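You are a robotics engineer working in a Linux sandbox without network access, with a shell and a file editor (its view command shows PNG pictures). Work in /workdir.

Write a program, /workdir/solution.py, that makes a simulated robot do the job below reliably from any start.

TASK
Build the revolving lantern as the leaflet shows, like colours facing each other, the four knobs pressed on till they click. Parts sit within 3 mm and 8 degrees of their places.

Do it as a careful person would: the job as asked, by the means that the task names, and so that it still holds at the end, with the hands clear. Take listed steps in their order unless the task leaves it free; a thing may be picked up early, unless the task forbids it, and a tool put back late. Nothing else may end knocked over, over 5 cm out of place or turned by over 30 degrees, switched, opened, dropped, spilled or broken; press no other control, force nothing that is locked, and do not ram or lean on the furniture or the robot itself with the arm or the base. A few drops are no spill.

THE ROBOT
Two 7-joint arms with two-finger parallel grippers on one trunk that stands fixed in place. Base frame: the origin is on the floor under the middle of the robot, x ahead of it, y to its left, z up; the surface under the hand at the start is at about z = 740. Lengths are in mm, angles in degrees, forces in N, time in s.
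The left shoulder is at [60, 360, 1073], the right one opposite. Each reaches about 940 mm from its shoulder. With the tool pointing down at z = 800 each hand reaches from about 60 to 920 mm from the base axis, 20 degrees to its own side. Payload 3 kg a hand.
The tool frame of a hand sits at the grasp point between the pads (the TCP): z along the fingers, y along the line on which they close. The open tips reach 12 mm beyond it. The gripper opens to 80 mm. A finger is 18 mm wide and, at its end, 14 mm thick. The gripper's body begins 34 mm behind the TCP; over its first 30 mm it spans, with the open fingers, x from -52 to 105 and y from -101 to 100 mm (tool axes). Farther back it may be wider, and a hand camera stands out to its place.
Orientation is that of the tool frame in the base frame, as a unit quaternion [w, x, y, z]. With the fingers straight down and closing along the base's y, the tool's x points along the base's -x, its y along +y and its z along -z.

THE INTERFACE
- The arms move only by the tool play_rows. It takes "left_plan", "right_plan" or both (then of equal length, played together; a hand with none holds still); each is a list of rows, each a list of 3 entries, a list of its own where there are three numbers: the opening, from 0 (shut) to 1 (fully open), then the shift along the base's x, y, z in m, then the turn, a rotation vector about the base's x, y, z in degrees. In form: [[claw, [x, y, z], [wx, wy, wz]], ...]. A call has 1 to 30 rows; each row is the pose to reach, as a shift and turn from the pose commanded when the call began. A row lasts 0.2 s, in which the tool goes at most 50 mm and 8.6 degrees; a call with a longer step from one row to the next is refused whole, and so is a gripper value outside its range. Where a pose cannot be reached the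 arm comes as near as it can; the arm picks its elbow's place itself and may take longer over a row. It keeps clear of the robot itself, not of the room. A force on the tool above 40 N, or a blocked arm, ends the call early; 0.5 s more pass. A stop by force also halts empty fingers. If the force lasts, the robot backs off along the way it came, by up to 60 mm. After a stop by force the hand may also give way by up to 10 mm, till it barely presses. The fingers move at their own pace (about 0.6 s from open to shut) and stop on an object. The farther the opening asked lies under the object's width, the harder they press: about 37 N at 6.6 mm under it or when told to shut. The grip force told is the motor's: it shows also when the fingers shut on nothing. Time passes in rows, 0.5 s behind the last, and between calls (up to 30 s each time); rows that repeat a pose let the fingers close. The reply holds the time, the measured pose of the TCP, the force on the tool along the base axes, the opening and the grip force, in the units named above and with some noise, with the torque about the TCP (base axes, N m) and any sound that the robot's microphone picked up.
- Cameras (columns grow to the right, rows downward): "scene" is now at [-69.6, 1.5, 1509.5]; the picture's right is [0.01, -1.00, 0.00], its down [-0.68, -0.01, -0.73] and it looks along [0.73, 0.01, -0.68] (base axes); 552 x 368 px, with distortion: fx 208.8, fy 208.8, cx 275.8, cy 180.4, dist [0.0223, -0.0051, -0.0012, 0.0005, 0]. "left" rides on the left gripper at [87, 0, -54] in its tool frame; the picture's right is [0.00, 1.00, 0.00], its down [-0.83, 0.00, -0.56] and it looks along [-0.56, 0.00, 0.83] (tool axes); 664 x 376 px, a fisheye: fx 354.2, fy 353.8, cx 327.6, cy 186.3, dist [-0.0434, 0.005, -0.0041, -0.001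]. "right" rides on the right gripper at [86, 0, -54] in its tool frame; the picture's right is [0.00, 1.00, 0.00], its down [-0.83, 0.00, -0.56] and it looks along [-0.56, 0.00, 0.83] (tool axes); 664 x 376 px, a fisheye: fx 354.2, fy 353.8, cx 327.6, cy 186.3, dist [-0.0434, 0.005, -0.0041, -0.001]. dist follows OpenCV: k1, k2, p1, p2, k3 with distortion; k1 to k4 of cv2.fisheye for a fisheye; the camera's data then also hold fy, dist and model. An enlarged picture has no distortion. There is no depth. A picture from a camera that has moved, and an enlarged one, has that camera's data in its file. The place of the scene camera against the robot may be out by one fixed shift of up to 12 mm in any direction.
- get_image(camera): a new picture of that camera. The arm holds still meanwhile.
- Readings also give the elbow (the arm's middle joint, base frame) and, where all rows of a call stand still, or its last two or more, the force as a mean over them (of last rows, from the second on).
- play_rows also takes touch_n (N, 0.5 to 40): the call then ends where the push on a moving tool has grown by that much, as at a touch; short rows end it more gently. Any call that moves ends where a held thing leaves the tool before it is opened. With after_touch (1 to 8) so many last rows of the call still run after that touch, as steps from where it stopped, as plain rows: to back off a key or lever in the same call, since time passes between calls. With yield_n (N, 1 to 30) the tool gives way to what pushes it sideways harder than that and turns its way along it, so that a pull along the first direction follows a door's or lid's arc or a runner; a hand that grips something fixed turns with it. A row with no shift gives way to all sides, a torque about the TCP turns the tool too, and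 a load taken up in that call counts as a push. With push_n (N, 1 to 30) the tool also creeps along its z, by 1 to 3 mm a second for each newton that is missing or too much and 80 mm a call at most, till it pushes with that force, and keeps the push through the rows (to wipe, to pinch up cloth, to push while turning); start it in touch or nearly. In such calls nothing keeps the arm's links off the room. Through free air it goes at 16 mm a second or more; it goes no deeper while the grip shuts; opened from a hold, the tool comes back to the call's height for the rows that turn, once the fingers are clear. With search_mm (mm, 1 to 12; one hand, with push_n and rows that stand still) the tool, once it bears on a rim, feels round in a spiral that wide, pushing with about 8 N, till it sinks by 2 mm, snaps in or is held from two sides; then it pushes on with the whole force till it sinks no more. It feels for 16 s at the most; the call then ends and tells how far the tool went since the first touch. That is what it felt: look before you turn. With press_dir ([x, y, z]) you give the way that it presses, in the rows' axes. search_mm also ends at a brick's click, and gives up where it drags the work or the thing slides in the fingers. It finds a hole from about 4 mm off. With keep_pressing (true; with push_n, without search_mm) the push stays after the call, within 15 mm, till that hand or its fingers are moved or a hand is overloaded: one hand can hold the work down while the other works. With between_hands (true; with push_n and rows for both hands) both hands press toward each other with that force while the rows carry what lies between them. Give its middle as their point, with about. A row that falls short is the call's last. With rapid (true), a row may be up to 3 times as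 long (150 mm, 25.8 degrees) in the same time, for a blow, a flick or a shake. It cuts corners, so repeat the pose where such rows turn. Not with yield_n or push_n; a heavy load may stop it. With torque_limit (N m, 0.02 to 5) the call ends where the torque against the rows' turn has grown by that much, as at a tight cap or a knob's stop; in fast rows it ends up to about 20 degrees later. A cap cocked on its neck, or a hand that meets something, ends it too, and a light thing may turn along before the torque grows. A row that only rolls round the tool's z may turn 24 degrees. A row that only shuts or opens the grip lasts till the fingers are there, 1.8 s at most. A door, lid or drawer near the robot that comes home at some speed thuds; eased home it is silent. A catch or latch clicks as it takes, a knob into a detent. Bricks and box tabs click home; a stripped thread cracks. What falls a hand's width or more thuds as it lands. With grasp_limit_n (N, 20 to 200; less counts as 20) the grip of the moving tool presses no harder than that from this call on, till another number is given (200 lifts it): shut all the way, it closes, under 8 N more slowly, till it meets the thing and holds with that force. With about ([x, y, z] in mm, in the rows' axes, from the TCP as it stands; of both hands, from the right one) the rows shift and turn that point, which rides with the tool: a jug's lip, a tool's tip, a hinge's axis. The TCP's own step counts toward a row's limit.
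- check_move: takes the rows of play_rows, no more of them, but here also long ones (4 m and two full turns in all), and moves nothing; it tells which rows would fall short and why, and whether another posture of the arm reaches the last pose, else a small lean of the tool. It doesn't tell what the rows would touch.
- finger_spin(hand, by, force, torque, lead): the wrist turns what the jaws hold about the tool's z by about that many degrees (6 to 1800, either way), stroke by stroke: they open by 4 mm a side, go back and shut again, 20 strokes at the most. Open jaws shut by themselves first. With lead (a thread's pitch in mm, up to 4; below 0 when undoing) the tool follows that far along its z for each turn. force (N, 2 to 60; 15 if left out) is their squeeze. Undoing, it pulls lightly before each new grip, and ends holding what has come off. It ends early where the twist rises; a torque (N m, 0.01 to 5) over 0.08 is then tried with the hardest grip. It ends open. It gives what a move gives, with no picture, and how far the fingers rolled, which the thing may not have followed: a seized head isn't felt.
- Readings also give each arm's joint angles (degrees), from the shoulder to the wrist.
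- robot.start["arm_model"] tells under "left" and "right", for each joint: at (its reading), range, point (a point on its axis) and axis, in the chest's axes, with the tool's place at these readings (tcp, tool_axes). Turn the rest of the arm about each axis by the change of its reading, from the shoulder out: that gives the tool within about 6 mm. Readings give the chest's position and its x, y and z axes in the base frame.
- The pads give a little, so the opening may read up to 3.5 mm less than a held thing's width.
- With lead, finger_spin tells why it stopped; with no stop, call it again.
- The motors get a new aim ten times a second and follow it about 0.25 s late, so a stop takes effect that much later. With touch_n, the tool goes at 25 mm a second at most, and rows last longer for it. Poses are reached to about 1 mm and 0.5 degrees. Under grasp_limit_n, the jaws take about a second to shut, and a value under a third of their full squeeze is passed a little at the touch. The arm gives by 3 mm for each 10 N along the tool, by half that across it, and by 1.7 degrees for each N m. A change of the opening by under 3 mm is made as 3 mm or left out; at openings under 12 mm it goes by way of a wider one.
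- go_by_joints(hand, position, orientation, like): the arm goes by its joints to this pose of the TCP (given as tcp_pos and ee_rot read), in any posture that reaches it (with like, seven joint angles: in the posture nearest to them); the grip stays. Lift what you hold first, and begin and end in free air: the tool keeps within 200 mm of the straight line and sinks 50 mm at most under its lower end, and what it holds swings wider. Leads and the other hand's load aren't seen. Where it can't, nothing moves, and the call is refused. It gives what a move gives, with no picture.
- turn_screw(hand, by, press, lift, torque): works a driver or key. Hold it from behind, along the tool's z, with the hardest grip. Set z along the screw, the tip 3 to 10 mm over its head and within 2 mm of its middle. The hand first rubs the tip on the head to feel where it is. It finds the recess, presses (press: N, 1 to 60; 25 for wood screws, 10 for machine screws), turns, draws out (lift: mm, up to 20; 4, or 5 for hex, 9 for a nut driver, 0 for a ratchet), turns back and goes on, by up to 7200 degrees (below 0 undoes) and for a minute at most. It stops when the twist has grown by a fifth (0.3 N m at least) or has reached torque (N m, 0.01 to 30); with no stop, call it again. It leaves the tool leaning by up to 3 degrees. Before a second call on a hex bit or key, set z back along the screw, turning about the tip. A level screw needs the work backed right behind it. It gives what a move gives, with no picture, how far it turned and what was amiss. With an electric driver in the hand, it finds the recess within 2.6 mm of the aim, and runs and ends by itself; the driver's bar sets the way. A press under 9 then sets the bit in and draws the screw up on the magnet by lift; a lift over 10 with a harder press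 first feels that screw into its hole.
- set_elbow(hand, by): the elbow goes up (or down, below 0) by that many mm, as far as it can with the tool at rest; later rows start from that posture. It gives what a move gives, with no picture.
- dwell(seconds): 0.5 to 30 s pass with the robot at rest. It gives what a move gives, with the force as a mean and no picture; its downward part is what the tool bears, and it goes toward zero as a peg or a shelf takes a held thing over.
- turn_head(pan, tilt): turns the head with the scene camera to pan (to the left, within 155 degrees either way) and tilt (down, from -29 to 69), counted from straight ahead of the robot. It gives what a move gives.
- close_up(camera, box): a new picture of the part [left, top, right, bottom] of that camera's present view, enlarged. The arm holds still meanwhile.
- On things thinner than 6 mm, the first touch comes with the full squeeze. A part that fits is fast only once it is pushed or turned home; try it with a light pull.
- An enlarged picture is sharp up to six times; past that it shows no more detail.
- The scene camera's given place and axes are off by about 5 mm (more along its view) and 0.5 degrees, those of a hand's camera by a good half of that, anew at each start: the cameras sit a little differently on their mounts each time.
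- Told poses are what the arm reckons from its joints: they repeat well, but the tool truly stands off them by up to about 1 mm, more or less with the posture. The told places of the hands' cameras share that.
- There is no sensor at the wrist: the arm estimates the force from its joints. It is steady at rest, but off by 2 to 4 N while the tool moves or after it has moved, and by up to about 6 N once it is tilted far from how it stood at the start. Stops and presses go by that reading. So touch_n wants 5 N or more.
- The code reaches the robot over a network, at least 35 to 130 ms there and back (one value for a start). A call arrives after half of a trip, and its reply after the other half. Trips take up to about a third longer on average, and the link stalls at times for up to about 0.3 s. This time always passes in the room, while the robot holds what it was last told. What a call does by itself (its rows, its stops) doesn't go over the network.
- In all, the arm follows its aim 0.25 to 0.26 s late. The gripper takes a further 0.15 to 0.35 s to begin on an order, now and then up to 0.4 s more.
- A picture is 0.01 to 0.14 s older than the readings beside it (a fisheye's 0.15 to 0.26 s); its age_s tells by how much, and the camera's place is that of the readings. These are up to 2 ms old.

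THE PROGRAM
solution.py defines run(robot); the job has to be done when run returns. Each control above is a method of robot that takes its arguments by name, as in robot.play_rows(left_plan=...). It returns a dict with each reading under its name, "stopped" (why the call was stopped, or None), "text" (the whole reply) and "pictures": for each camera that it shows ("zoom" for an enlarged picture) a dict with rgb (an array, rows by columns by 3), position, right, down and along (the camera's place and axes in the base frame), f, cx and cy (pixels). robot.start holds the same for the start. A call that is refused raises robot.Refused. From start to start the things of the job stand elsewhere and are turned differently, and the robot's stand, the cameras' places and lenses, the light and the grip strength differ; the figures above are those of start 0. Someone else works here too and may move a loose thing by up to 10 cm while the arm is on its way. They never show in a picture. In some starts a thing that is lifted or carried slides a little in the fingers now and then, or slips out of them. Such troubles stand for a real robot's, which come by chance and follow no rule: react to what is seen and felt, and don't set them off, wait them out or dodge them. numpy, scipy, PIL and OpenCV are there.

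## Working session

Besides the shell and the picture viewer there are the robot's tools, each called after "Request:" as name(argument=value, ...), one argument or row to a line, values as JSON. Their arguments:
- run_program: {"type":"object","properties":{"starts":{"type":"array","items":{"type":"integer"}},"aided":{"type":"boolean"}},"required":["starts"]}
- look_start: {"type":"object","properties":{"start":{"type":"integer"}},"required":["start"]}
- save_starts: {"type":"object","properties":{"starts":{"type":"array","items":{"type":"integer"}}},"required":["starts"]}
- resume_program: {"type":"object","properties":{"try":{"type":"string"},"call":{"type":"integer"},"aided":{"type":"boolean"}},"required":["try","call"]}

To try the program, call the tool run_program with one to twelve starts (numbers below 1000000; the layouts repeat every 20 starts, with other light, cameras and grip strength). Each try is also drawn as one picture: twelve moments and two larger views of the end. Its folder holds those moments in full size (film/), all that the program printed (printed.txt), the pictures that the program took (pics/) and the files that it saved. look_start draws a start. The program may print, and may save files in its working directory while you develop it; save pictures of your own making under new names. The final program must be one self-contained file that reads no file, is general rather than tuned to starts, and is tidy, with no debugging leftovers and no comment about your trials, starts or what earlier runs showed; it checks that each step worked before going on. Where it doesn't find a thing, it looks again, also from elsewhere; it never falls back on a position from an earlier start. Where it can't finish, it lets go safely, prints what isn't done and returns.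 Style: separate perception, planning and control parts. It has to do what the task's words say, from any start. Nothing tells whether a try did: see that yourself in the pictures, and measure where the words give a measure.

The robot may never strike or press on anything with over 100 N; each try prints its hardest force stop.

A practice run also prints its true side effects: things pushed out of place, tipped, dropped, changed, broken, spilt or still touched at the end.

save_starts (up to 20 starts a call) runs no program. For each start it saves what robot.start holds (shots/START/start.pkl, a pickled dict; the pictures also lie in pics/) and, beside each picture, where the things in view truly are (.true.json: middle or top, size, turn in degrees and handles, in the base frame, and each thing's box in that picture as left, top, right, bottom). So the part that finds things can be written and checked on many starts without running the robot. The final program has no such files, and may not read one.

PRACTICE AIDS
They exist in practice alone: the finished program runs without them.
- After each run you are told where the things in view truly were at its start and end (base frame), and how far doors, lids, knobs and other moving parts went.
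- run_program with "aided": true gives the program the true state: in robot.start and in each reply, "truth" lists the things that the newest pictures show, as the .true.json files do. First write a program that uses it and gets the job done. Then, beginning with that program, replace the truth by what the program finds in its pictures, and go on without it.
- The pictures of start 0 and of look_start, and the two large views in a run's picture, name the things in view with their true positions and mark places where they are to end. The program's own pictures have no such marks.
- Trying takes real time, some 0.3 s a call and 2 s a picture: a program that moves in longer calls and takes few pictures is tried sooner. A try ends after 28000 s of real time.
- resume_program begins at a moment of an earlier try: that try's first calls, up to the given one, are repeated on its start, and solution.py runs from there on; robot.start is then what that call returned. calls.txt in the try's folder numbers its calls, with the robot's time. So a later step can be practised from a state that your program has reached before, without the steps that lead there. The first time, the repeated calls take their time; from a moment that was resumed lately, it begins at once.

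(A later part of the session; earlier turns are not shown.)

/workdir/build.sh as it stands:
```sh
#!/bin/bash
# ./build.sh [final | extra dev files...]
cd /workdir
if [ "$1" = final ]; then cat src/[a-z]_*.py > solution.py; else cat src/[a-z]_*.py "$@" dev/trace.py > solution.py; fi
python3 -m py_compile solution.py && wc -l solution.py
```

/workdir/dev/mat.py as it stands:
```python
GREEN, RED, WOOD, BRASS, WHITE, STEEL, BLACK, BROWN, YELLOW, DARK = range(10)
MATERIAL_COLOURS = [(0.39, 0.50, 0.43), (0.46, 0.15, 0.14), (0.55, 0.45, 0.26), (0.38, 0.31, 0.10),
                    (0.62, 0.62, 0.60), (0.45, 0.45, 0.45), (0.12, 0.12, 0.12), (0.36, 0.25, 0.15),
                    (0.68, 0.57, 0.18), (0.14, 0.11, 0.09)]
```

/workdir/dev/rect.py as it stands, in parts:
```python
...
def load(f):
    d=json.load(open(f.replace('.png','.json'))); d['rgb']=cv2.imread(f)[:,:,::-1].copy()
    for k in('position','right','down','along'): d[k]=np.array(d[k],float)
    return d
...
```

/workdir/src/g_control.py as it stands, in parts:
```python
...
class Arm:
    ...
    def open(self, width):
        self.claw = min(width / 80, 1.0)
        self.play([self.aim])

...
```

```bash
cd /workdir && cat src/h_scout.py src/i_job.py
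```

```text
# =============================================================================
# Control: taking the cameras about, so that the belief about the bench stays true
# =============================================================================

PARKS = {"left": pose((430, 540, 1080), axes=tool_axes(0)), "right": pose((430, -520, 1080), axes=tool_axes(0))}
WATCH_HEADINGS = {"left": -55.0, "right": 58.0}
SEARCH_SPOTS = [(x, y, TABLE_Z) for y in (0, 280, -250) for x in (650, 880)]


class Scout:
    def __init__(self, robot, arms, bench):
        self.arms, self.bench = arms, bench
        self.head = HeadCamera(robot)

    def other(self, arm):
        return next(other for other in self.arms if other is not arm)

    def relief(self, without=None):
        return Relief(self.bench.bodies(without))

    def look(self, arm, *bodies):
        view = arm.camera.view(arm.tool, np.concatenate([moved(at, mesh.corners) for mesh, at in bodies]))
        view.blinds = arm.blinds(own=True) + self.other(arm).blinds(own=False)
        return view

    def park(self, *arms):
        for arm in arms or self.arms:
            if distance(arm.tool, PARKS[arm.side]) > 10:
                arm.travel(self.relief(), PARKS[arm.side], rest=0)

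    def go_to_view(self, arm, target, options):
        """Takes the camera to the first free one of these (reach, heading, pitch) round the target, if there is one."""
        relief = self.relief()
        tool = first_free(arm.model, relief, [viewpoint(arm.camera.mount, target, *option) for option in options])
        if tool is not None and (distance(tool, arm.tool) > 25 or angle_between(tool, arm.tool) > 5):
            arm.claw = 1.0
            arm.travel(relief, tool)
        return tool is not None

    def keep_watch(self, *arms):
        """Posts an idle hand where its camera overlooks the lantern from the side."""
        for arm in arms:
            options = [(reach, WATCH_HEADINGS[arm.side], pitch, 58 - pitch)
                       for reach in (440, 400, 480) for pitch in (32, 24, 40)]
            if arm.part or not self.go_to_view(arm, self.bench.base.at[:3, 3] + 110 * UP, options):
                self.park(arm)

    # ---- the whole table --------------------------------------------------------

    def look_round(self):
        """Finds everything anew: from the head, and with a hand's camera what the head does not see."""
        bench = self.bench
        self.park()
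        for thing in bench.on_table():
            thing.lost = True
        find_lost(self.head.views(), bench)
        last_seen = [thing.at[:3, 3] for thing in bench.missing() if thing.at[0, 3] > SEARCH_LOW[0]]
        for spot, arm in itertools.product(last_seen + SEARCH_SPOTS, self.arms):
            if bench.missing() and not arm.part:
                self.search_about(arm, np.array(spot))
        if bench.missing():
            raise Setback("not found: " + ", ".join(thing.kind.name for thing in bench.missing()))

    def search_about(self, arm, spot):
        self.park(self.other(arm))
        bearing = arm.model.bearing(pose(spot))
        if self.go_to_view(arm, spot, [(reach, bearing, pitch, 30) for pitch in (-10, 5, 20) for reach in (450, 400)]):
            view = arm.camera.view(arm.tool, spot[None], border=230)
            view.blinds = arm.blinds(own=True)
            find_lost([view], self.bench)

    def calibrate(self):
        """Measures how the three cameras truly sit, by looking at the bare base."""
        for arm in self.arms:
            self.calibrate_hand(arm)
            self.keep_watch(arm)
        self.track_lantern([self.look(arm, self.bench.base.body) for arm in self.arms])
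        if not self.head.calibrate(self.bench.base.at):
            raise Setback("the head's camera does not see the base")

    def calibrate_hand(self, arm):
        base, views, fits = self.bench.base, [], []
        inward = 1 if arm.side == "right" else -1
        for reach, swing, pitch in ((400, 75, 0), (330, 20, 0), (400, -35, 0), (430, 20, 28)):
            bearing = arm.model.bearing(base.at)
            self.go_to_view(arm, base.at[:3, 3] + 45 * UP, [
                (reach + more, bearing + inward * swing * share, pitch + lean)
                for share in (1, 0.8, 0.5) for lean in (0, 12, 24) for more in (0, 50)])
            view = self.look(arm, base.body, (BASE.mesh, base.at @ pose(yaw=45)))
            if not views:
                found = Chart([view]).find(BASE.mesh, (*base.at[:2, 3] - 60, -90), (*base.at[:2, 3] + 60, 90))
                base.at = base.at if found is None else found
            views.append(view)
            fits.append(fit_pose([view], BASE.mesh, base.at, (5, 5, 4, 0.5, 0.5, 0.8), others=self.bench.surroundings()))
            if fits[-1].support < 0.5:
                raise Setback("the base is not where it stood")
        found = arm.camera.calibrate(views, fits)
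        if found is None:
            raise Setback("the views of the base do not agree")
        base.at = found

    def sort_panels(self, arm):
        """Looks at the panels' faces at a slant and tells the two red ones from the two yellow ones."""
        panels = [part for part in self.bench.loose if part.kind is PANEL]
        rack = panels[0].rack
        for swings in ((50, 40, -40), (-35, 25), (70, 30)):
            self.go_to_view(arm, rack.at[:3, 3] + 80 * UP, [(reach, yaw_of(rack.at) + swing, pitch) for swing in swings
                                                            for pitch in (5, 18) for reach in (330, 400)])
            view = self.look(arm, *[panel.body for panel in panels])
            for panel in panels:
                panel.at = fit_pose([view], PANEL.mesh, panel.at, (3, 3, 0.1, 2, 0.1, 1.5), frame=panel.at,
                                    others=self.bench.bodies(panel)).at
            shares, counts = np.array([redness(view, self.bench, panel) for panel in panels]).T
            order = np.argsort(shares)
            if counts.min() >= 15 and shares[order[2]] - shares[order[1]] > 0.25:
                for rank, index in enumerate(order):
                    panels[index].kind = RED_PANEL if rank >= 2 else YELLOW_PANEL
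                return
        raise Setback("the panels' colours could not be told")

    # ---- close measurements -----------------------------------------------------

    def track_lantern(self, views):
        """Updates where the lantern stands, and lays the views true to it."""
        believed = self.bench.base.at
        for spread in (2.0, 8.0):
            fit = fit_lantern(views, self.bench, (spread, spread, 0, 0, 0, spread / 2))
            self.bench.base.at = pose((*fit.at[:2, 3], TABLE_Z), yaw_of(fit.at))
            if max([anchor(view, self.bench) for view in views]) > 0.45:
                return
            self.bench.base.at = believed
        raise Setback("the lantern is not where it stood")

    def locate(self, arm, part):
        """Measures with the hand's own camera just where a loose part stands."""
        fit = fit_loose(self.look(arm, part.body), self.bench, part)
        if fit.support < 0.4:
            part.misses += 1
            raise Setback(f"the {part.kind.name} is not where it stood")
        part.at, part.misses = fit.at, 0

    def lantern_views(self, arm, body):
        """Pictures of the lantern and of one more body from both hands, laid true to the lantern."""
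        lookers = [arm] if self.other(arm).part else [self.other(arm), arm]
        views = [self.look(looker, body, self.bench.base.body) for looker in lookers]
        self.track_lantern(views)
        return views

    def measure_hold(self, arm):
        """Measures how the part sits in the fingers above the lantern."""
        kind, held = arm.part.kind, arm.tool @ arm.hold
        views = self.lantern_views(arm, (kind.mesh, held))
        for view in views:
            view.blinds = [(mesh, at) for mesh, at in view.blinds if mesh is not kind.mesh]
        fit = fit_held(views, self.bench, kind, arm.tool, held)
        if fit.support < 0.45:
            raise Setback(f"the {kind.name} does not sit in the fingers as it should")
        arm.hold = inverse(arm.tool) @ fit.at

    def is_seated(self, arm, part):
        """Whether a built part is seen to sit where it should."""
        views = self.lantern_views(arm, (part.kind.mesh, self.bench.base.at @ part.at))
        at = self.bench.base.at @ part.at
        fit = fit_pose(views, part.kind.mesh, at, (1.5, 1.5, 2, 1.5, 1.5, 2 if part.kind.period else 0), frame=at,
                       others=self.bench.bodies(part))
        seated = fit.support > 0.35 and distance(fit.at, at) < 3 and angle_between(fit.at, at) < 6
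        if seated and part.kind is TOP:
            part.at = inverse(self.bench.base.at) @ fit.at
        return seated


# =============================================================================
# The job
# =============================================================================

# Where a part catches on the rim, it is tried at these offsets along its own x and y.
PECKS = ((0, 0), (0, 0.7), (0, -0.7), (0.8, 0), (-0.8, 0))


class Job:
    SETBACK_LIMIT = 5

    def __init__(self, robot):
        self.robot, self.bench = robot, Bench()
        self.arms = {side: Arm(robot, side) for side in ("left", "right")}
        self.models = [arm.model for arm in self.arms.values()]
        self.scout = Scout(robot, list(self.arms.values()), self.bench)
        self.calibrated, self.surveyed = False, False
        self.site = None
        self.checked = 0          # how many of the built parts have been seen in their places

    def holder(self):
        return next((arm for arm in self.arms.values() if arm.part), None)

    # ---- taking a part and putting it down --------------------------------------

    def pick(self, transfer):
        """Looks at the part from above everything, and again from close by, then grips and lifts it."""
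        arm, part = self.arms[transfer.side], transfer.part
        kind, grasp, relief = part.kind, transfer.grasp, self.scout.relief()
        self.scout.keep_watch(self.scout.other(arm))
        part.at = transfer.pick.part
        headroom = kind.height - grasp[2, 3] + 26
        span = np.linalg.norm(kind.mesh.corners[:, :2], axis=1).max()
        arm.claw = kind.opening / 80
        lookout = lengthwise(raised(part.at @ grasp, headroom), -25 - 0.8 * span)
        if kind in PANELS:
            across = part.at[:3, 1]
            lookout = shifted(lookout, 80 * across * np.sign(across @ (arm.model.shoulder - part.at[:3, 3])))
        arm.travel(relief, arm.aloft(relief, lookout))
        self.scout.locate(arm, part)
        if kind not in PANELS and arm.tool[2, 3] - (part.at @ grasp)[2, 3] > headroom + 80:
            arm.descend(raised(part.at @ grasp, headroom + 0.8 * span))
            self.scout.locate(arm, part)
        arm.descend(part.at @ grasp)
        arm.shut(kind.squeeze)
        if not arm.feels(kind.width):
            arm.open(kind.opening)
            arm.rise(headroom)
            raise Setback(f"the fingers missed the {kind.name}")
        arm.part, arm.hold, part.held = part, inverse(grasp), True
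        if arm.glide(shifted(arm.aim, part.at[:3, 2] * LIFTS.get(kind, 30)), step=10, rest=0):
            raise Setback(f"the {kind.name} did not come up")
        return arm

    def put_down(self, arm, spot, rack=None):
        part, relief, target = arm.part, self.scout.relief(), spot @ inverse(arm.hold)
        arm.travel(relief, arm.aloft(relief, target))
        arm.descend(raised(target, 10))
        arm.lower(16, careful=[(0, 16)], touch=5)
        part.at, part.rack = spot, rack
        self.let_go(arm)

    def let_go(self, arm):
        kind = arm.part.kind
        headroom = kind.height + (arm.tool @ arm.hold)[2, 3] - arm.tool[2, 3] + 26
        arm.part.held, arm.part = False, None
        arm.open(kind.opening)
        arm.rise(headroom + (ROD_TOP - BASE_FLOOR - POST_LENGTH if kind is POST else 0))

    def set_aside(self, part, keep_out):
        for spot in itertools.islice(free_spots(self.bench, part, keep_out, part.at[:2, 3]), 10):
            transfer = plan_transfer(self.models, self.bench, [part], spot, 30)
            if transfer:
                self.put_down(self.pick(transfer), transfer.place.part)
                return
        raise Setback(f"there is no free place for the {part.kind.name}")

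    # ---- bringing the base within reach ------------------------------------------

    def base_is_at(self, site):
        base = self.bench.base.at
        return site is not None and distance(base, site) < 12 and angle_between(base, site) < 5

    def draw_base_near(self):
        """Slides the base to where both arms reach all round it."""
        for _ in range(4):
            site, in_way = plan_site(self.models, self.bench)
            if self.base_is_at(site):
                break
            for part in in_way:
                self.set_aside(part, [swept_by_base(self.bench.base.at, site)])
            self.slide_base(site)
            if self.base_is_at(site):
                break
        self.site = self.bench.base.at

    def slide_base(self, site):
        base, relief = self.bench.base, self.scout.relief()
        plans = [(arm, *plan) for arm in self.arms.values() if (plan := plan_slide(arm.model, relief, self.bench, site))]
        if not plans:
            raise Setback("the base is out of reach")
        arm, grasp, width = max(plans, key=lambda plan: plan[2])
        self.scout.keep_watch(self.scout.other(arm))
        arm.claw = (width + 10) / 80
        arm.travel(relief, arm.aloft(relief, raised(base.at @ grasp, 40)))
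        self.scout.lantern_views(arm, base.body)
        arm.descend(base.at @ grasp)
        arm.shut()
        if arm.feels(width):
            arm.glide(shifted(arm.aim, (site - base.at)[:3, 3]), step=6)
            base.at = pose((*(arm.tool @ inverse(grasp))[:2, 3], TABLE_Z), yaw_of(base.at))
        arm.open(width + 10)
        arm.glide(arm.aloft(relief, raised(arm.aim, 40)), rest=2)
        self.scout.lantern_views(arm, base.body)

    # ---- building ---------------------------------------------------------------

    def line_up(self, arm, seat, height):
        """Brings the held part to `height` above its seat, by what the cameras show."""
        for _ in range(3):
            self.scout.measure_hold(arm)
            target = raised(self.bench.base.at @ seat @ inverse(arm.hold), height)
            if distance(target, arm.tool) < 3 and angle_between(target, arm.tool) < 2:
                break
            arm.glide(target, rest=2)

    def sink(self, arm, seated, until):
        """Lowers the held part till it is `until` mm above its seat or stays stuck; gives the height that is left."""
        entry, gap = arm.part.kind.entry, arm.tool[2, 3] - seated[2, 3]
        while True:
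            stopped = arm.lower(gap - until, careful=[(gap - entry - 4, gap - entry + 5), (gap - 8, gap + 6)])
            before, gap = gap, arm.tool[2, 3] - seated[2, 3]
            if not stopped or gap < arm.part.kind.proud or before - gap < 1:
                return gap

    def feel_in(self, arm, seat):
        """Lowers the held part into its seat and tells whether it got there."""
        kind, hold = arm.part.kind, arm.hold
        for offset in PECKS:
            seated = self.bench.base.at @ seat @ pose((*offset, 0)) @ inverse(hold)
            arm.glide(raised(seated, arm.aim[2, 3] - seated[2, 3]), rest=2)
            gap = self.sink(arm, seated, kind.entry - 5)
            if kind in PANELS:
                self.scout.measure_hold(arm)
                if angle_between(hold, arm.hold) > 1.5 or distance(hold, arm.hold) > 3:
                    return False
            if gap < kind.entry - 3.5:
                return self.sink(arm, seated, -6) < kind.proud
            arm.rise(kind.entry + 4 - gap, step=10)
        return False

    def insert(self, arm, seat):
        kind, relief = arm.part.kind, self.scout.relief()

        def seated():
            return self.bench.base.at @ seat @ inverse(arm.hold)

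        hover = kind.entry + 9
        hover += max(relief.lift(moved(raised(self.bench.base.at @ seat, hover), mesh_skin(kind.mesh)), 4.5), 0)
        self.scout.keep_watch(self.scout.other(arm))
        arm.travel(relief, arm.aloft(relief, raised(seated(), hover + SLIDE_ALLOWANCE)))
        self.scout.measure_hold(arm)
        arm.descend(raised(seated(), hover))
        for _ in range(3):
            self.line_up(arm, seat, hover)
            if self.feel_in(arm, seat):
                return
            arm.rise(seated()[2, 3] + hover - arm.aim[2, 3])
        raise Setback(f"the {kind.name} would not go in")

    def press_on(self, knob):
        """Presses on the knob's tip with shut fingers till it clicks."""
        base, relief = self.bench.base, self.scout.relief()
        plan = plan_press(self.models, relief, base.at @ knob.at)
        if not plan:
            raise Setback("a knob is out of reach")
        arm, touch = self.arms[plan[0]], inverse(base.at) @ plan[1]
        self.scout.keep_watch(self.scout.other(arm))
        arm.travel(relief, raised(base.at @ touch, 25))
        arm.shut()
        self.scout.lantern_views(arm, base.body)
        arm.descend(raised(base.at @ touch, 8))
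        clicks = arm.clicks
        arm.lower(14, careful=[(0, 14)])
        height = arm.tool[2, 3]
        for force in (20, 30, 30):
            if arm.clicks == clicks:
                arm.press(force)
        arm.press(2)
        knob.clicked = arm.clicks > clicks or height - arm.tool[2, 3] > 0.7 * KNOB_STROKE
        arm.rise(25)
        if not knob.clicked:
            raise Setback("a knob did not click")

    def relay(self, kind):
        """Stands a part on the table, where it can be taken with another grasp or by the other hand."""
        transfer = plan_relay(self.models, self.bench)
        if not transfer:
            raise Setback(f"no grasp serves for the {kind.name}")
        self.put_down(self.pick(transfer), transfer.place.part)

    def add(self, kind, seat):
        arm = self.holder()
        if not arm:
            transfer = plan_step(self.models, self.bench)
            if not transfer:
                return self.relay(kind)
            arm = self.pick(transfer)
        part, base, clicks = arm.part, self.bench.base, arm.clicks
        stance = best_stance(arm.model, self.scout.relief(), likenesses(kind, base.at @ seat), inverse(arm.hold),
                             kind.opening, kind.entry + 12)
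        if stance.ease < -0.2:
            return self.put_down(arm, part.at, part.rack)
        seat = inverse(base.at) @ stance.part
        self.insert(arm, seat)
        self.bench.loose.remove(part)
        self.bench.built.append(Thing(kind, seat, clicked=arm.clicks > clicks))
        self.let_go(arm)
        self.check(arm)

    def check(self, arm):
        """Looks at the last part built; if it is not in its place, it counts as loose again."""
        part = self.bench.built[-1]
        if self.scout.is_seated(arm, part):
            self.checked = len(self.bench.built)
            return
        self.bench.built.pop()
        self.bench.loose.append(Thing(part.kind, self.bench.base.at @ part.at, misses=1))
        raise Setback(f"the {part.kind.name} does not sit in its place")

    def next_step(self):
        bench, holder = self.bench, self.holder()
        unpressed = [part for part in bench.built if part.kind is KNOB and not part.clicked]
        if not self.surveyed:
            self.scout.look_round()
            self.surveyed = True
        elif not self.calibrated:
            self.scout.calibrate()
            self.calibrated, self.surveyed = True, False
        elif any(part.kind is PANEL for part in bench.loose):
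            self.scout.sort_panels(self.arms["right"])
        elif self.checked < len(bench.built):
            self.scout.keep_watch(*self.arms.values())
            self.check(self.arms["left"])
        elif not self.base_is_at(self.site):
            self.put_down(holder, holder.part.at, holder.part.rack) if holder else self.draw_base_near()
        elif unpressed:
            self.press_on(unpressed[0])
        else:
            self.add(*STEPS[len(bench.built)])

    def done(self):
        return self.checked == len(STEPS) and all(part.clicked for part in self.bench.built if part.kind is KNOB)

    def note_slips(self):
        for arm in self.arms.values():
            if arm.part and not arm.feels(arm.part.kind.width):
                arm.part.held, arm.part.misses, arm.part = False, 1, None
        for part in self.bench.loose:
            if part.misses > 1:
                part.rack, part.misses = None, 0

    def carry_out(self):
        setbacks = 0
        while not self.done() and setbacks < self.SETBACK_LIMIT:
            try:
                self.next_step()
            except (Setback, self.robot.Refused) as setback:
                print("Setback:", setback)
                setbacks += 1
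                self.surveyed = False
                self.note_slips()
        self.scout.park()


def run(robot):
    Job(robot).carry_out()
```

```bash
cd /workdir && cat dev/trace.py; cat resume.sh sb lg; cat dev/common.py; ls runs
```

```text
# ---- development trace (never part of the final program) ----
import time as _time, pickle as _pickle, traceback as _tb, os as _os
np.set_printoptions(precision=2, suppress=True, linewidth=220)
_S = {'depth': 0, 'n': 0, 'calls': 0, 'job': None, 'fit': 0}
_LOG = open('log.txt', 'w')
def _v(x, d=1): return '(' + ' '.join(('%.*f' % (d, y)).replace('-0.' + '0' * d, '0') for y in np.ravel(x)) + ')'
def log(*a): print(' ' * _S['depth'] + ' '.join(_v(x) if isinstance(x, np.ndarray) else str(x) for x in a if not (isinstance(x, str) and not x)), file=_LOG, flush=True)
def _p(at): return '[%.1f %.1f %.1f|%.1f t%.1f]' % (*at[:3, 3], yaw_of(at), min(tilt_of(at), 180 - tilt_of(at)))
def _short(x):
    if isinstance(x, Arm): return x.side
    if isinstance(x, Kind): return x.name
    if isinstance(x, Thing): return x.kind.name + _p(x.at)
    if isinstance(x, Transfer): return '%s %s pitch %.0f g%s ease %.2f/%.2f' % (x.side, _short(x.part), np.degrees(np.arctan2(-x.grasp[2, 0], -x.grasp[2, 2])), x.grasp[:3, 3], x.pick.ease, x.place.ease)
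    if isinstance(x, np.ndarray) and x.shape == (4, 4): return _p(x)
    if isinstance(x, (int, float, str)): return str(x)
    return ''
def _wrap(cls, name):
    f = getattr(cls, name)
    def g(self, *a, **k):
        log(name, *[_short(x) for x in a]); _S['depth'] += 1
        if cls is Job: _S['job'] = self
        try: return f(self, *a, **k)
        except Setback as e:
            if not getattr(e, 'told', 0): log('SETBACK', e); e.told = 1
            raise
        finally: _S['depth'] -= 1
    setattr(cls, name, g)
for _c in (Job, Scout):
  for _n, _f in list(vars(_c).items()):
    if callable(_f) and _n not in ('other', 'relief', 'look', 'go_to_view', 'choose', 'keep_watch', 'track_lantern', 'carry_out', 'next_step', 'base_is_at', 'lantern_views', 'park', 'locate', 'measure_hold', 'is_seated', 'holder', 'done', 'check', 'line_up', 'let_go', 'note_slips') and not _n.startswith('_') and not _f.__code__.co_flags & 0x20: _wrap(_c, _n)
class _Pk(_pickle.Pickler):
    def persistent_id(s, o):
        if isinstance(o, _Robot): return 'robot'
        if isinstance(o, Kind): return next(k for k, v in globals().items() if v is o and k.isupper())
        if type(o).__name__ in ('Job', 'Arm', 'ArmModel', 'HandCamera', 'HeadCamera', 'Bench', 'Thing', 'Lookout', 'Watch') or type(o).__module__ == Job.__module__:
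            first = id(o) not in s.seen; s.seen[id(o)] = o
            return (type(o).__name__, id(o), dict(vars(o)) if first else None)
class _Un(_pickle.Unpickler):
    def persistent_load(s, p):
        if p == 'robot': return s.robot
        if isinstance(p, str): return globals()[p]
        c = globals()[p[0]]; o = s.seen.setdefault(p[1], c.__new__(c))
        if p[2] is not None: vars(o).update(p[2])
        return o
def _checkpoint(job):
    with open('ck%d.pkl' % (_S['calls'] + _S.get('offset', 0)), 'wb') as f: p = _Pk(f); p.seen = {}; p.dump(job)
    log('== CK', _S['calls'] + _S.get('offset', 0), 'built', len(job.bench.built), 't%.0f' % _S.get('t', 0))
def _restore(robot, blob, offset):
    import io, base64, zlib
    u = _Un(io.BytesIO(zlib.decompress(base64.b64decode(blob)))); u.robot = robot; u.seen = {}
    _S['offset'] = offset; open('offset', 'w').write(str(offset)); return u.load()
def _ck(name):
    f = getattr(Job, name)
    def g(self, *a, **k): _checkpoint(self); return f(self, *a, **k)
    setattr(Job, name, g)
_ck('next_step')
_fit_pose = fit_pose
def fit_pose(views, mesh, guess, spread, frame=None, others=()):
    f = _fit_pose(views, mesh, guess, spread, frame, others)
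    import sys
    who = sys._getframe(1).f_code.co_name
    if who in ('<listcomp>', 'find') or not guess[:3, 3].any(): return f
    name = next((k.name for k in globals().values() if isinstance(k, Kind) and k.mesh is mesh), 'lantern')
    _S['fit'] += 1
    log('F%d' % _S['fit'], name, [getattr(v, 'n', 0) for v in views], 'sup %.2f' % f.support, 'd', offset_between(guess, f.at), _p(f.at), '|| sd', _v(np.sqrt(np.diag(f.covariance)), 2))
    def enc(m): return next((k for k, v in globals().items() if isinstance(v, Kind) and v.mesh is m), None) or ('HAND' if m is HAND else list(m.pieces))
    _pickle.dump(dict(views=[dict(n=v.n, camera=v.camera, gains=v.gains, blinds=[(enc(m), a) for m, a in v.blinds]) for v in views], mesh=enc(mesh), guess=guess, spread=spread, frame=frame, others=[(enc(m), a) for m, a in others], at=f.at), _S['fits'])
    _S['fits'].flush()
    return f
_S['fits'] = open('fits.pkl', 'wb')
_cu = Camera._close_ups
def _close_ups(self, boxes):
    V = _cu(self, boxes)
    for k, v in enumerate(V): v.n, v.gains = _S['calls'] - len(V) + 1 + k, self.gains
    return V
Camera._close_ups = _close_ups
class _Robot:
    def __init__(s, r): s._r = r; s.start = r.start; s.Refused = r.Refused
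    def __getattr__(s, name):
        f = getattr(s._r, name)
        def g(**k):
            _S['calls'] += 1
            r = f(**k)
            if name == 'close_up' and 'heard' in r['text']: log('HEARD', r['text'][-60:])
            if 'truth' in r: _S['truth'] = r['truth']
            _S['t'] = r.get('time_s', 0)
            for side in ('left', 'right'):
                if side + '_plan' in k or k.get('hand') == side:
                    rows = k.get(side + '_plan')
                    o = {a: b for a, b in k.items() if not a.endswith('_plan')}
                    log('#%d' % (_S['calls'] + _S.get('offset', 0)), side[0].upper(), *(('n%d' % len(rows), 'c%.2f' % rows[-1][0], np.array(rows[-1][1]) * 1000) if rows else (name,)), *['%s=%s' % (a[:5], b) for a, b in o.items() if not isinstance(b, list)], '>', np.array(r[side + '_tcp_pos']), 'w%.1f' % r[side + '_grip_width'], 'F' + _v(r[side + '_force'], 0), 'STOP' if r['stopped'] else '', *[l[-70:] for l in r['text'].split('\n') if l.startswith('heard')], '|| q' + _v(r[side + '_joint angles'], 0), 't%.0f' % r['time_s'])
                    if _S.get('verbose'): log('TEXT', repr([l for l in r['text'].split('\n') if not any(w in l for w in ('joint', 'elbow', 'chest', 'ee_rot', 'head', 'tcp', 'grip', 'left_', 'torque', 'time_s'))]), [x for x in r if x not in ('text','pictures')] if _S.pop('keys', 0) else '')
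                    if r['stopped'] and 'changed by' not in r['stopped']: log('WHY', r['stopped'][:130])
            return r
        return g
_run = run
def run(robot):
    t = _time.process_time(); w = _time.time()
    try: _run(_Robot(robot))
    except Exception as e: log(_tb.format_exc()); print('EXC', repr(e)[:150])
    log('cpu %.0f wall %.0f' % (_time.process_time() - t, _time.time() - w)); print('calls', _S['calls'], 'cpu %.0f wall %.0f' % (_time.process_time() - t, _time.time() - w))
#!/bin/bash
# resume.sh RUNPREFIX CALL [python statement(s) using job] : dev build that continues from a checkpoint
cd /workdir
python3 - "$@" <<'P'
import sys,glob,zlib,base64
d=glob.glob('/workdir/runs/'+sys.argv[1]+'*')[0]; c=int(sys.argv[2])
blob=base64.b64encode(zlib.compress(open(f'{d}/ck{c}.pkl','rb').read(),9)).decode()
body=sys.argv[3] if len(sys.argv)>3 else 'job.carry_out()'
open('/tmp/_resume.py','w').write(f'\ndef run(robot):\n    job = _restore(robot, "{blob}", {c})\n'+''.join('    '+l+'\n' for l in body.split('\n')))
P
./build.sh /tmp/_resume.py
#!/bin/bash
# sb RUN [lines before] [max setbacks] : context of the setbacks
f=$(ls -d /workdir/runs/$1* | head -1)/log.txt
sed 's/ *||.*//' $f | grep -v "lantern \[[0-9]*\] sup" | grep -m ${3:-3} -B${2:-5} SETBACK | cut -c1-125
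#!/bin/bash
# lg RUNPREFIX [from-pattern] [lines] : compact log
f=$(ls -d /workdir/runs/$1* | head -1)/log.txt
if [ -n "$2" ]; then sed -n "/$2/,\$p" $f; else cat $f; fi | head -${3:-1000} | sed 's/ *||.*//'
import sys,glob,json,pickle,time,os
sys.path.insert(0,'/workdir/dev'); import rect
for _f in sorted(glob.glob('/workdir/src/[a-z]_*.py')): exec(compile(open(_f).read(),_f,'exec'))
np.set_printoptions(precision=2,suppress=True,linewidth=200)
def overlay(view,bodies,up=1,count=900,col=(0,255,255)):
    im=cv2.resize((view.rgb[:,:,::-1]*300).clip(0,255).astype(np.uint8),None,fx=up,fy=up,interpolation=cv2.INTER_CUBIC)
    for k,(m,at) in enumerate(bodies):
        if not view.shows(moved(at,m.corners)).any(): continue
        o=Outline(view,m,at,bodies[:k]+bodies[k+1:],count)
        for p,c in zip(o.pixels,o.coloured):
            q=np.rint((p+.5)*up-.5).astype(int); im[q[1],q[0]]=col if c else (255,0,255)
    return im
KINDS={'lantern base':BASE,'lantern post':POST,'lantern panel':RED_PANEL,'tea light':LIGHT,'lantern spindle':SPINDLE,'shadow wheel':WHEEL,'lantern top':TOP,'lantern knob':KNOB}
def truth(s):
    seen={}
    for f in glob.glob(f'/workdir/shots/{s}/pics/*.true.json'):
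        for t in json.load(open(f))['things']: seen[(t['name'],tuple(t['centre']))]=t
    return [(KINDS[t['name']],pose(t['centre'][:2]+[t['foot_top_z'][0]],t['yaw']+(0 if 'panel' in t['name'] else 90))) for t in seen.values()]
def load_ck(run,call=None):
    d=glob.glob('/workdir/runs/'+run+'*')[0]
    if call is None: call=max(int(f.split('ck')[-1][:-4]) for f in glob.glob(d+'/ck*.pkl'))
    class U(pickle.Unpickler):
        def persistent_load(s,p):
            if p=='robot': return None
            if isinstance(p,str): return globals()[p]
            c=globals()[p[0]]; o=s.seen.setdefault(p[1],c.__new__(c))
            if p[2] is not None: vars(o).update(p[2])
            return o
    u=U(open(f'{d}/ck{call}.pkl','rb')); u.seen={}; return u.load()
002_start0
003_start0
004_start0
005_start0
006_start1
006_start15
007_start11
007_start17
007_start19
007_start2
007_start5
007_start7
008_start0
009_start0
010_start0
010_start1
010_start20
011_start0
011_start1
012_start0
013_start0
014_start0
015_start0
016_start0
017_start1
018_start1
019_start1
020_start3
020_start4
020_start6
020_start8
```

```bash
cd /workdir && python3 - <<'P'
import json,glob
for s in (0,3):
  seen={}
  for f in glob.glob(f'/workdir/shots/{s}/pics/*.true.json'):
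    for t in json.load(open(f))['things']: seen[t['name']]=t
  for t in seen.values(): print({k:v for k,v in t.items() if k!='box'})
P
ls runs/020_start3 | grep -v ck; grep -n "shadow wheel" runs/020_start3/log.txt | sed 's/ *||.*//' | cut -c1-150; cat dev/h5.py
```

```text
{'name': 'lantern base', 'centre': [743.0, 8.0, 824.0], 'size': [180.0, 180.0, 167.0], 'yaw': -90.0, 'tilt': 0, 'foot_top_z': [740.0, 907.0]}
{'name': 'lantern post', 'centre': [856.0, 277.0, 814.0], 'size': [20.0, 20.0, 124.0], 'yaw': -112.0, 'tilt': 0, 'foot_top_z': [752.0, 876.0]}
{'name': 'lantern panel', 'centre': [819.0, -300.0, 808.0], 'size': [116.0, 3.0, 116.0], 'yaw': -20.0, 'tilt': 2, 'foot_top_z': [750.0, 867.0]}
{'name': 'tea light', 'centre': [686.0, 369.0, 757.0], 'size': [36.0, 36.0, 34.0], 'yaw': -106.0, 'tilt': 0, 'foot_top_z': [740.0, 774.0]}
{'name': 'lantern spindle', 'centre': [836.0, 227.0, 798.0], 'size': [14.0, 14.0, 93.0], 'yaw': -112.0, 'tilt': 0, 'foot_top_z': [752.0, 845.0]}
{'name': 'shadow wheel', 'centre': [721.0, 254.0, 771.0], 'size': [87.0, 85.0, 62.0], 'yaw': -94.0, 'tilt': 0, 'foot_top_z': [740.0, 802.0]}
{'name': 'lantern top', 'centre': [649.0, -246.0, 762.0], 'size': [156.0, 156.0, 44.0], 'yaw': -106.0, 'tilt': 0, 'foot_top_z': [740.0, 784.0]}
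{'name': 'lantern knob', 'centre': [624.0, 14.0, 751.0], 'size': [17.0, 17.0, 23.0], 'yaw': -101.0, 'tilt': 0, 'foot_top_z': [740.0, 763.0]}
{'name': 'lantern base', 'centre': [765.0, 55.0, 824.0], 'size': [180.0, 180.0, 167.0], 'yaw': -81.0, 'tilt': 0, 'foot_top_z': [740.0, 907.0]}
{'name': 'lantern post', 'centre': [829.0, 312.0, 814.0], 'size': [20.0, 20.0, 124.0], 'yaw': -88.0, 'tilt': 0, 'foot_top_z': [752.0, 876.0]}
{'name': 'lantern panel', 'centre': [847.0, -249.0, 808.0], 'size': [116.0, 3.0, 116.0], 'yaw': -17.0, 'tilt': 2, 'foot_top_z': [750.0, 867.0]}
{'name': 'tea light', 'centre': [645.0, 329.0, 757.0], 'size': [36.0, 36.0, 34.0], 'yaw': -74.0, 'tilt': 0, 'foot_top_z': [740.0, 774.0]}
{'name': 'lantern spindle', 'centre': [831.0, 258.0, 798.0], 'size': [14.0, 14.0, 93.0], 'yaw': -88.0, 'tilt': 0, 'foot_top_z': [752.0, 845.0]}
{'name': 'shadow wheel', 'centre': [709.0, 227.0, 771.0], 'size': [87.0, 85.0, 62.0], 'yaw': -75.0, 'tilt': 0, 'foot_top_z': [740.0, 802.0]}
{'name': 'lantern top', 'centre': [658.0, -213.0, 762.0], 'size': [156.0, 156.0, 44.0], 'yaw': -83.0, 'tilt': 0, 'foot_top_z': [740.0, 784.0]}
{'name': 'lantern knob', 'centre': [559.0, 83.0, 751.0], 'size': [17.0, 17.0, 23.0], 'yaw': -113.0, 'tilt': 0, 'foot_top_z': [740.0, 763.0]}
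calls.txt
film
film.png
fits.pkl
log.txt
pics
printed.txt
solution.py
39: F17 shadow wheel [31, 32] sup 0.92 d (9.8 -2.0 0.0 0 0.0 0.0) [707.5 227.8 740.0|0.0 t0.0]
226:add shadow wheel [0.0 0.0 67.5|0.0 t0.0]
227: pick left shadow wheel[707.5 227.8 740.0|0.0 t0.0] pitch -0 g[ 0.  0. 56.] ease 1.00/0.98
229:  F81 shadow wheel [161] sup 0.51 d (-0.1 -1.0 0.0 0 0.0 0) [707.4 226.8 740.0|-15.0 t0.0]
232:  F82 shadow wheel [164] sup 0.58 d (-0.3 0.2 0.0 0 0.0 0) [707.1 227.0 740.0|-15.0 t0.0]
242:  F86 shadow wheel [170, 171] sup 0.60 d (-0.1 -1.4 1.0 -0.1 -0.1 0.0) [698.2 31.5 917.1|-71.3 t0.5]
248:  F90 shadow wheel [174, 175] sup 0.59 d (0.8 0.1 -0.7 0.6 -0.2 0.0) [698.4 33.5 856.5|-71.8 t0.7]
257: F94 shadow wheel [180, 181] sup 0.71 d (0.3 0 0.0 0.5 -0.3 0) [698.8 33.6 807.5|-71.7 t0.6]
exec(open('/workdir/dev/vf.py').read().split("if __name__")[0])
for name in sys.argv[1:]:
    run=glob.glob('/workdir/runs/'+name+'*')[0]; F=fits(run); job=load_ck(name); T=truth(int(run.split('start')[-1])%20)
    arms=list(job.arms.values()) if isinstance(job.arms,dict) else job.arms
    R=[r for r in F if r and isinstance(r['mesh'],str) and r['mesh']=='BASE' and len(r['views'])==1 and r['spread'][0]==5][:8]
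    old={}
    for a,arm in enumerate(arms):
        rs=[(*revive(run,r),r['at']) for r in R[4*a:4*a+4]]; old[arm]=arm.camera.error
        arm.camera.calibrate([r[0][0] for r in rs],[fit_pose(r[0],BASE.mesh,r[3],(2,2,2,.3,.3,.5),others=r[2]) for r in rs])
    out=[]
    for r in F:
        if r and len(r['views'])==1 and isinstance(r['mesh'],str) and r['mesh'] in('WHEEL','LIGHT','KNOB','TOP','SPINDLE','POST') and r['spread'][0]<5:
            V,m,o=revive(run,r); v=V[0]; arm=next(a for a in arms if np.allclose(v.told@old[a],v.camera,atol=1e-2)); v.camera=v.told@arm.camera.error
            f=fit_pose(V,m,r['at'],(3,3,3,0,0,1),others=o)
            if f.support>.5: out.append('%s%s%.0f:%.1f'%(r['mesh'][0],arm.side[0],v.eye[2]-r['at'][2,3],f.at[2,3]-r['guess'][2,3]))
    print(name,*out)
```

```bash
cd /workdir && python3 dev/vf.py 020_start3 82 90 -s600 && cat dev/vf.py && cat dev/dims.py | head -60
```

```text
"""vf.py RUN_DIR F1 F2 ... [-u UP] [-c] : overlay of fits -> /tmp/m.png (-c crops round the fitted mesh)"""
exec(open('/workdir/dev/common.py').read())
def fits(run):
    out=[None]; f=open(run+'/fits.pkl','rb')
    try:
        while 1: out.append(pickle.load(f))
    except EOFError: return out
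def dec(m): return globals()[m] if m=='HAND' else globals()[m].mesh if isinstance(m,str) else Mesh(*m)
def picfile(run,n):
    calls=[int(l.split()[0]) for l in open(run+'/calls.txt') if 'close_up' in l]
    files=sorted(glob.glob(run+'/pics/*_zoom.png'),key=lambda f:int(os.path.basename(f).split('_')[0]))
    off=int(open(run+'/offset').read()) if os.path.exists(run+'/offset') else 0
    return files[calls.index(n+off)-(len(calls)-len(files))]
def revive(run,r):
    V=[]
    for d in r['views']:
        v=View(rect.load(picfile(run,d['n'])),d['gains']); v.camera=d['camera']; v.blinds=[(dec(m),a) for m,a in d['blinds']]; v.n=d['n']; V.append(v)
    return V,dec(r['mesh']),[(dec(m),a) for m,a in r['others']]
def draw(v,mesh,at,others,crop,size=400,label=''):
    o=Outline(v,mesh,at,others,500); px=v.project(moved(at,mesh.corners)).clip(0,v.size)
    lo,hi=(px.min(0)-15,px.max(0)+15) if crop else (np.zeros(2),v.size*1.)
    s=size/max((hi-lo).max(),40); c=(lo+hi)/2; A=np.array([[s,0,size/2-s*c[0]],[0,s,size/2-s*c[1]]])
    im=cv2.warpAffine((v.rgb[:,:,::-1]*330).clip(0,255).astype(np.uint8),A,(size,size),flags=cv2.INTER_CUBIC if s>1 else cv2.INTER_AREA)
    for p,k in zip(o.pixels,o.coloured):
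        q=np.rint(A@[*p,1]).astype(int)
        if 0<=q.min() and q.max()<size: im[q[1],q[0]]=(255,255,0) if k else (255,0,255)
    cv2.putText(im,label,(2,12),0,.45,(0,255,255),1); return im
if __name__=='__main__':
    run=sys.argv[1] if '/' in sys.argv[1] else glob.glob('/workdir/runs/'+sys.argv[1]+'*')[0]; a=sys.argv[2:]; F=fits(run); ims=[]
    size=int(next((x[2:] for x in a if x.startswith('-s')),400))
    for k in [int(x) for x in a if x.isdigit()]:
        V,m,o=revive(run,F[k]); ims+=[draw(v,m,F[k]['at'],o,'-c' in a,size,f'F{k} #{v.n}') for v in V]
    rect.tile(ims,min(len(ims),1250//size),'/tmp/m.png')
import sys,glob,json
exec(open('src/a_geometry.py').read()); exec(open('dev/mat.py').read()); exec(open('src/c_vision.py').read())
sys.path.insert(0,'dev'); import rect
np.set_printoptions(precision=2,suppress=True,linewidth=160)
F=sorted(glob.glob('runs/005_start0/pics/*zoom.png'))
V=[View(rect.load(f),(1,1,1)) for f in F]
C4=[(1,1),(-1,1),(-1,-1),(1,-1)]
def base(d):
    H=d['H'];b=d['bev'];w=d['w']
    P=[square_lathe([(0,0),(w-b,0),(w-.3*b,.3*b),(w,b),(w,H-b),(w-.3*b,H-.3*b),(w-b,H),(0,H)],RED)]
    for i,j in C4:
        at=(i*d['s'],j*d['s'],0)
        P.append(square_lathe([(d['so'],H),(d['so'],d['sh']),(d['si'],d['sh']),(11,d['sh']-1),(11,H)],RED,at))
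        P.append(lathe([(d['rr'],H),(d['rr'],d['rh']-1.5),(1.7,d['rh']),(0,d['rh'])],STEEL,at,12))
    for j in(1,-1):
        at=(0,j*d['ry'],0)
        P.append(lathe([(d['ro'],H),(d['ro'],d['rz'])],RED,at)); P.append(lathe([(d['ro'],d['rz']),(d['ri'],d['rz'])],BRASS,at)); P.append(lathe([(d['ri'],d['rz']),(d['ri'],H)],RED,at))
    P.append(lathe([(d['co'],H),(d['co'],d['cz'])],RED)); P.append(lathe([(d['co'],d['cz']),(d['ci'],d['cz'])],BRASS)); P.append(lathe([(d['ci'],d['cz']),(d['ci'],H)],DARK))
    return Mesh(*P)
def knob(d): return Mesh(lathe([(0,0),(d['r'],0),(d['r'],d['h']),(d['r2'],d['H']),(0,d['H'])],BRASS))
def light(d): return Mesh(lathe([(0,0),(d['r'],0),(d['r'],d['h']),(0,d['h'])],WHITE),lathe([(3,d['h']),(d['fr'],d['fz']),(1,d['H']),(0,d['H'])],BRASS,sides=12))
def wheel(d): return Mesh(lathe([(d['ri'],0),(d['r'],0),(d['r'],d['h']),(d['ri'],d['h'])],WHITE),lathe([(d['ri'],d['h']),(d['ri'],0)],DARK),lathe([(d['hr'],30),(d['hr'],d['H']-3),(5,d['H']),(0,d['H'])],YELLOW))
def spindle(d): return Mesh(lathe([(0,0),(d['r'],0),(d['r'],d['h']),(0,d['h'])],BRASS),lathe([(d['n'],d['h']),(d['n'],d['H']-6),(.7,d['H']),(0,d['H'])],STEEL,sides=12))
def post(d):
    g,w,H=d['g'],d['w'],d['H']
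    return Mesh(*[block((min(i*g,i*w),min(j*g,j*w),0),(max(i*g,i*w),max(j*g,j*w),H),WOOD) for i,j in C4],block((-d['c'],-d['c'],0),(d['c'],d['c'],H),WOOD),lathe([(d['r'],H+.05),(0,H+.05)],DARK,sides=16))
def top(d):
    w,i,t=d['w'],d['i'],d['t']
    return Mesh(square_lathe([(i,0),(w,0),(w,t),(i,t),(i,0)],RED),block((-d['hw'],-d['hl'],d['hz']),(d['hw'],d['hl'],d['H']),RED),
      block((-d['hw'],d['pi'],t),(d['hw'],d['hl'],d['hz']),RED),block((-d['hw'],-d['hl'],t),(d['hw'],-d['pi'],d['hz']),RED),*[lathe([(d['r'],t+.05),(0,t+.05)],DARK,(a*d['s'],b*d['s'],0),16) for a,b in C4])
def panel(d):
    w,t,f=d['w'],d['t'],d['f']
    return Mesh(block((-w,-t,0),(w,t,d['H']),WOOD),block((-f,-t-.05,d['H']/2-f),(f,t+.05,d['H']/2+f),RED))
def solve(build,d,free,at,views,spread,mount,free_mount=False,others=(),nuis=(.3,.3,.3,.03,.03,.03),pre=None):
    d=dict(d); N=np.zeros((len(views),6)); mount=mount.copy()
    def setc():
        for v,n in zip(views,N): v.camera=v.told@small_motion(mount+n)
    setc()
    if pre: at=fit_pose(views,build(d),at,pre,others=lambda v:others).at
    for reach in ((5,4,3) if free_mount else ())+(3,2.5,2,1.5,1.2,1,.8,.6,.6):
        mesh=build(d); O=[Outline(v,mesh,at,others,900).scan(reach) for v in views]; M=[o.matches() for o in O]
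        K=len(free); n=12+K+6*len(views)
        sig=np.r_[spread,([3,3,3,.3,.3,.3] if free_mount else [1e-4]*6),[.7 if reach<=2.5 else 1e-3]*K,np.tile(nuis,len(views))]
        A=np.diag(sig**-2.);b=np.zeros(n)
        if free_mount: b[6:12]=-mount/sig[6:12]**2
        b[12+K:]=-N.ravel()/sig[12+K:]**2
        dm=[build({**d,k:d[k]+.01}) for k in free]
        rms=[]
        for k,(o,(f,t)) in enumerate(zip(O,M)):
            r=o.misses(at,f);w=firm_weights(o,r,t,.4*reach)*5
            J=np.zeros((len(o),n));J[:,:6]=o.levers(pose(at[:3,3]));J[:,6:12]=-o.levers(o.view.camera);J[:,12+K+6*k:18+K+6*k]=J[:,6:12]
            for j,m2 in enumerate(dm):
                e=m2.corners[mesh.edges[o.edge]];L=e[:,0]+o.share[:,None]*(e[:,1]-e[:,0])
                J[:,12+j]=np.einsum('ij,ij->i',o.view.project(moved(at,L))-o.pixels,o.across)/.01
            A+=J.T@(w[:,None]*J);b+=J.T@(w*r); rms.append(np.sqrt((w*r*r).sum()/w.sum()))
        x=np.linalg.solve(A,b)
        at=pose(at[:3,3]+x[:3],axes=turn(x[3:6])@at[:3,:3]);mount+=x[6:12];N+=x[12+K:].reshape(-1,6)
        for j,k in enumerate(free): d[k]+=x[12+j]
        setc()
    s=np.sqrt(np.diag(np.linalg.inv(A)))
```

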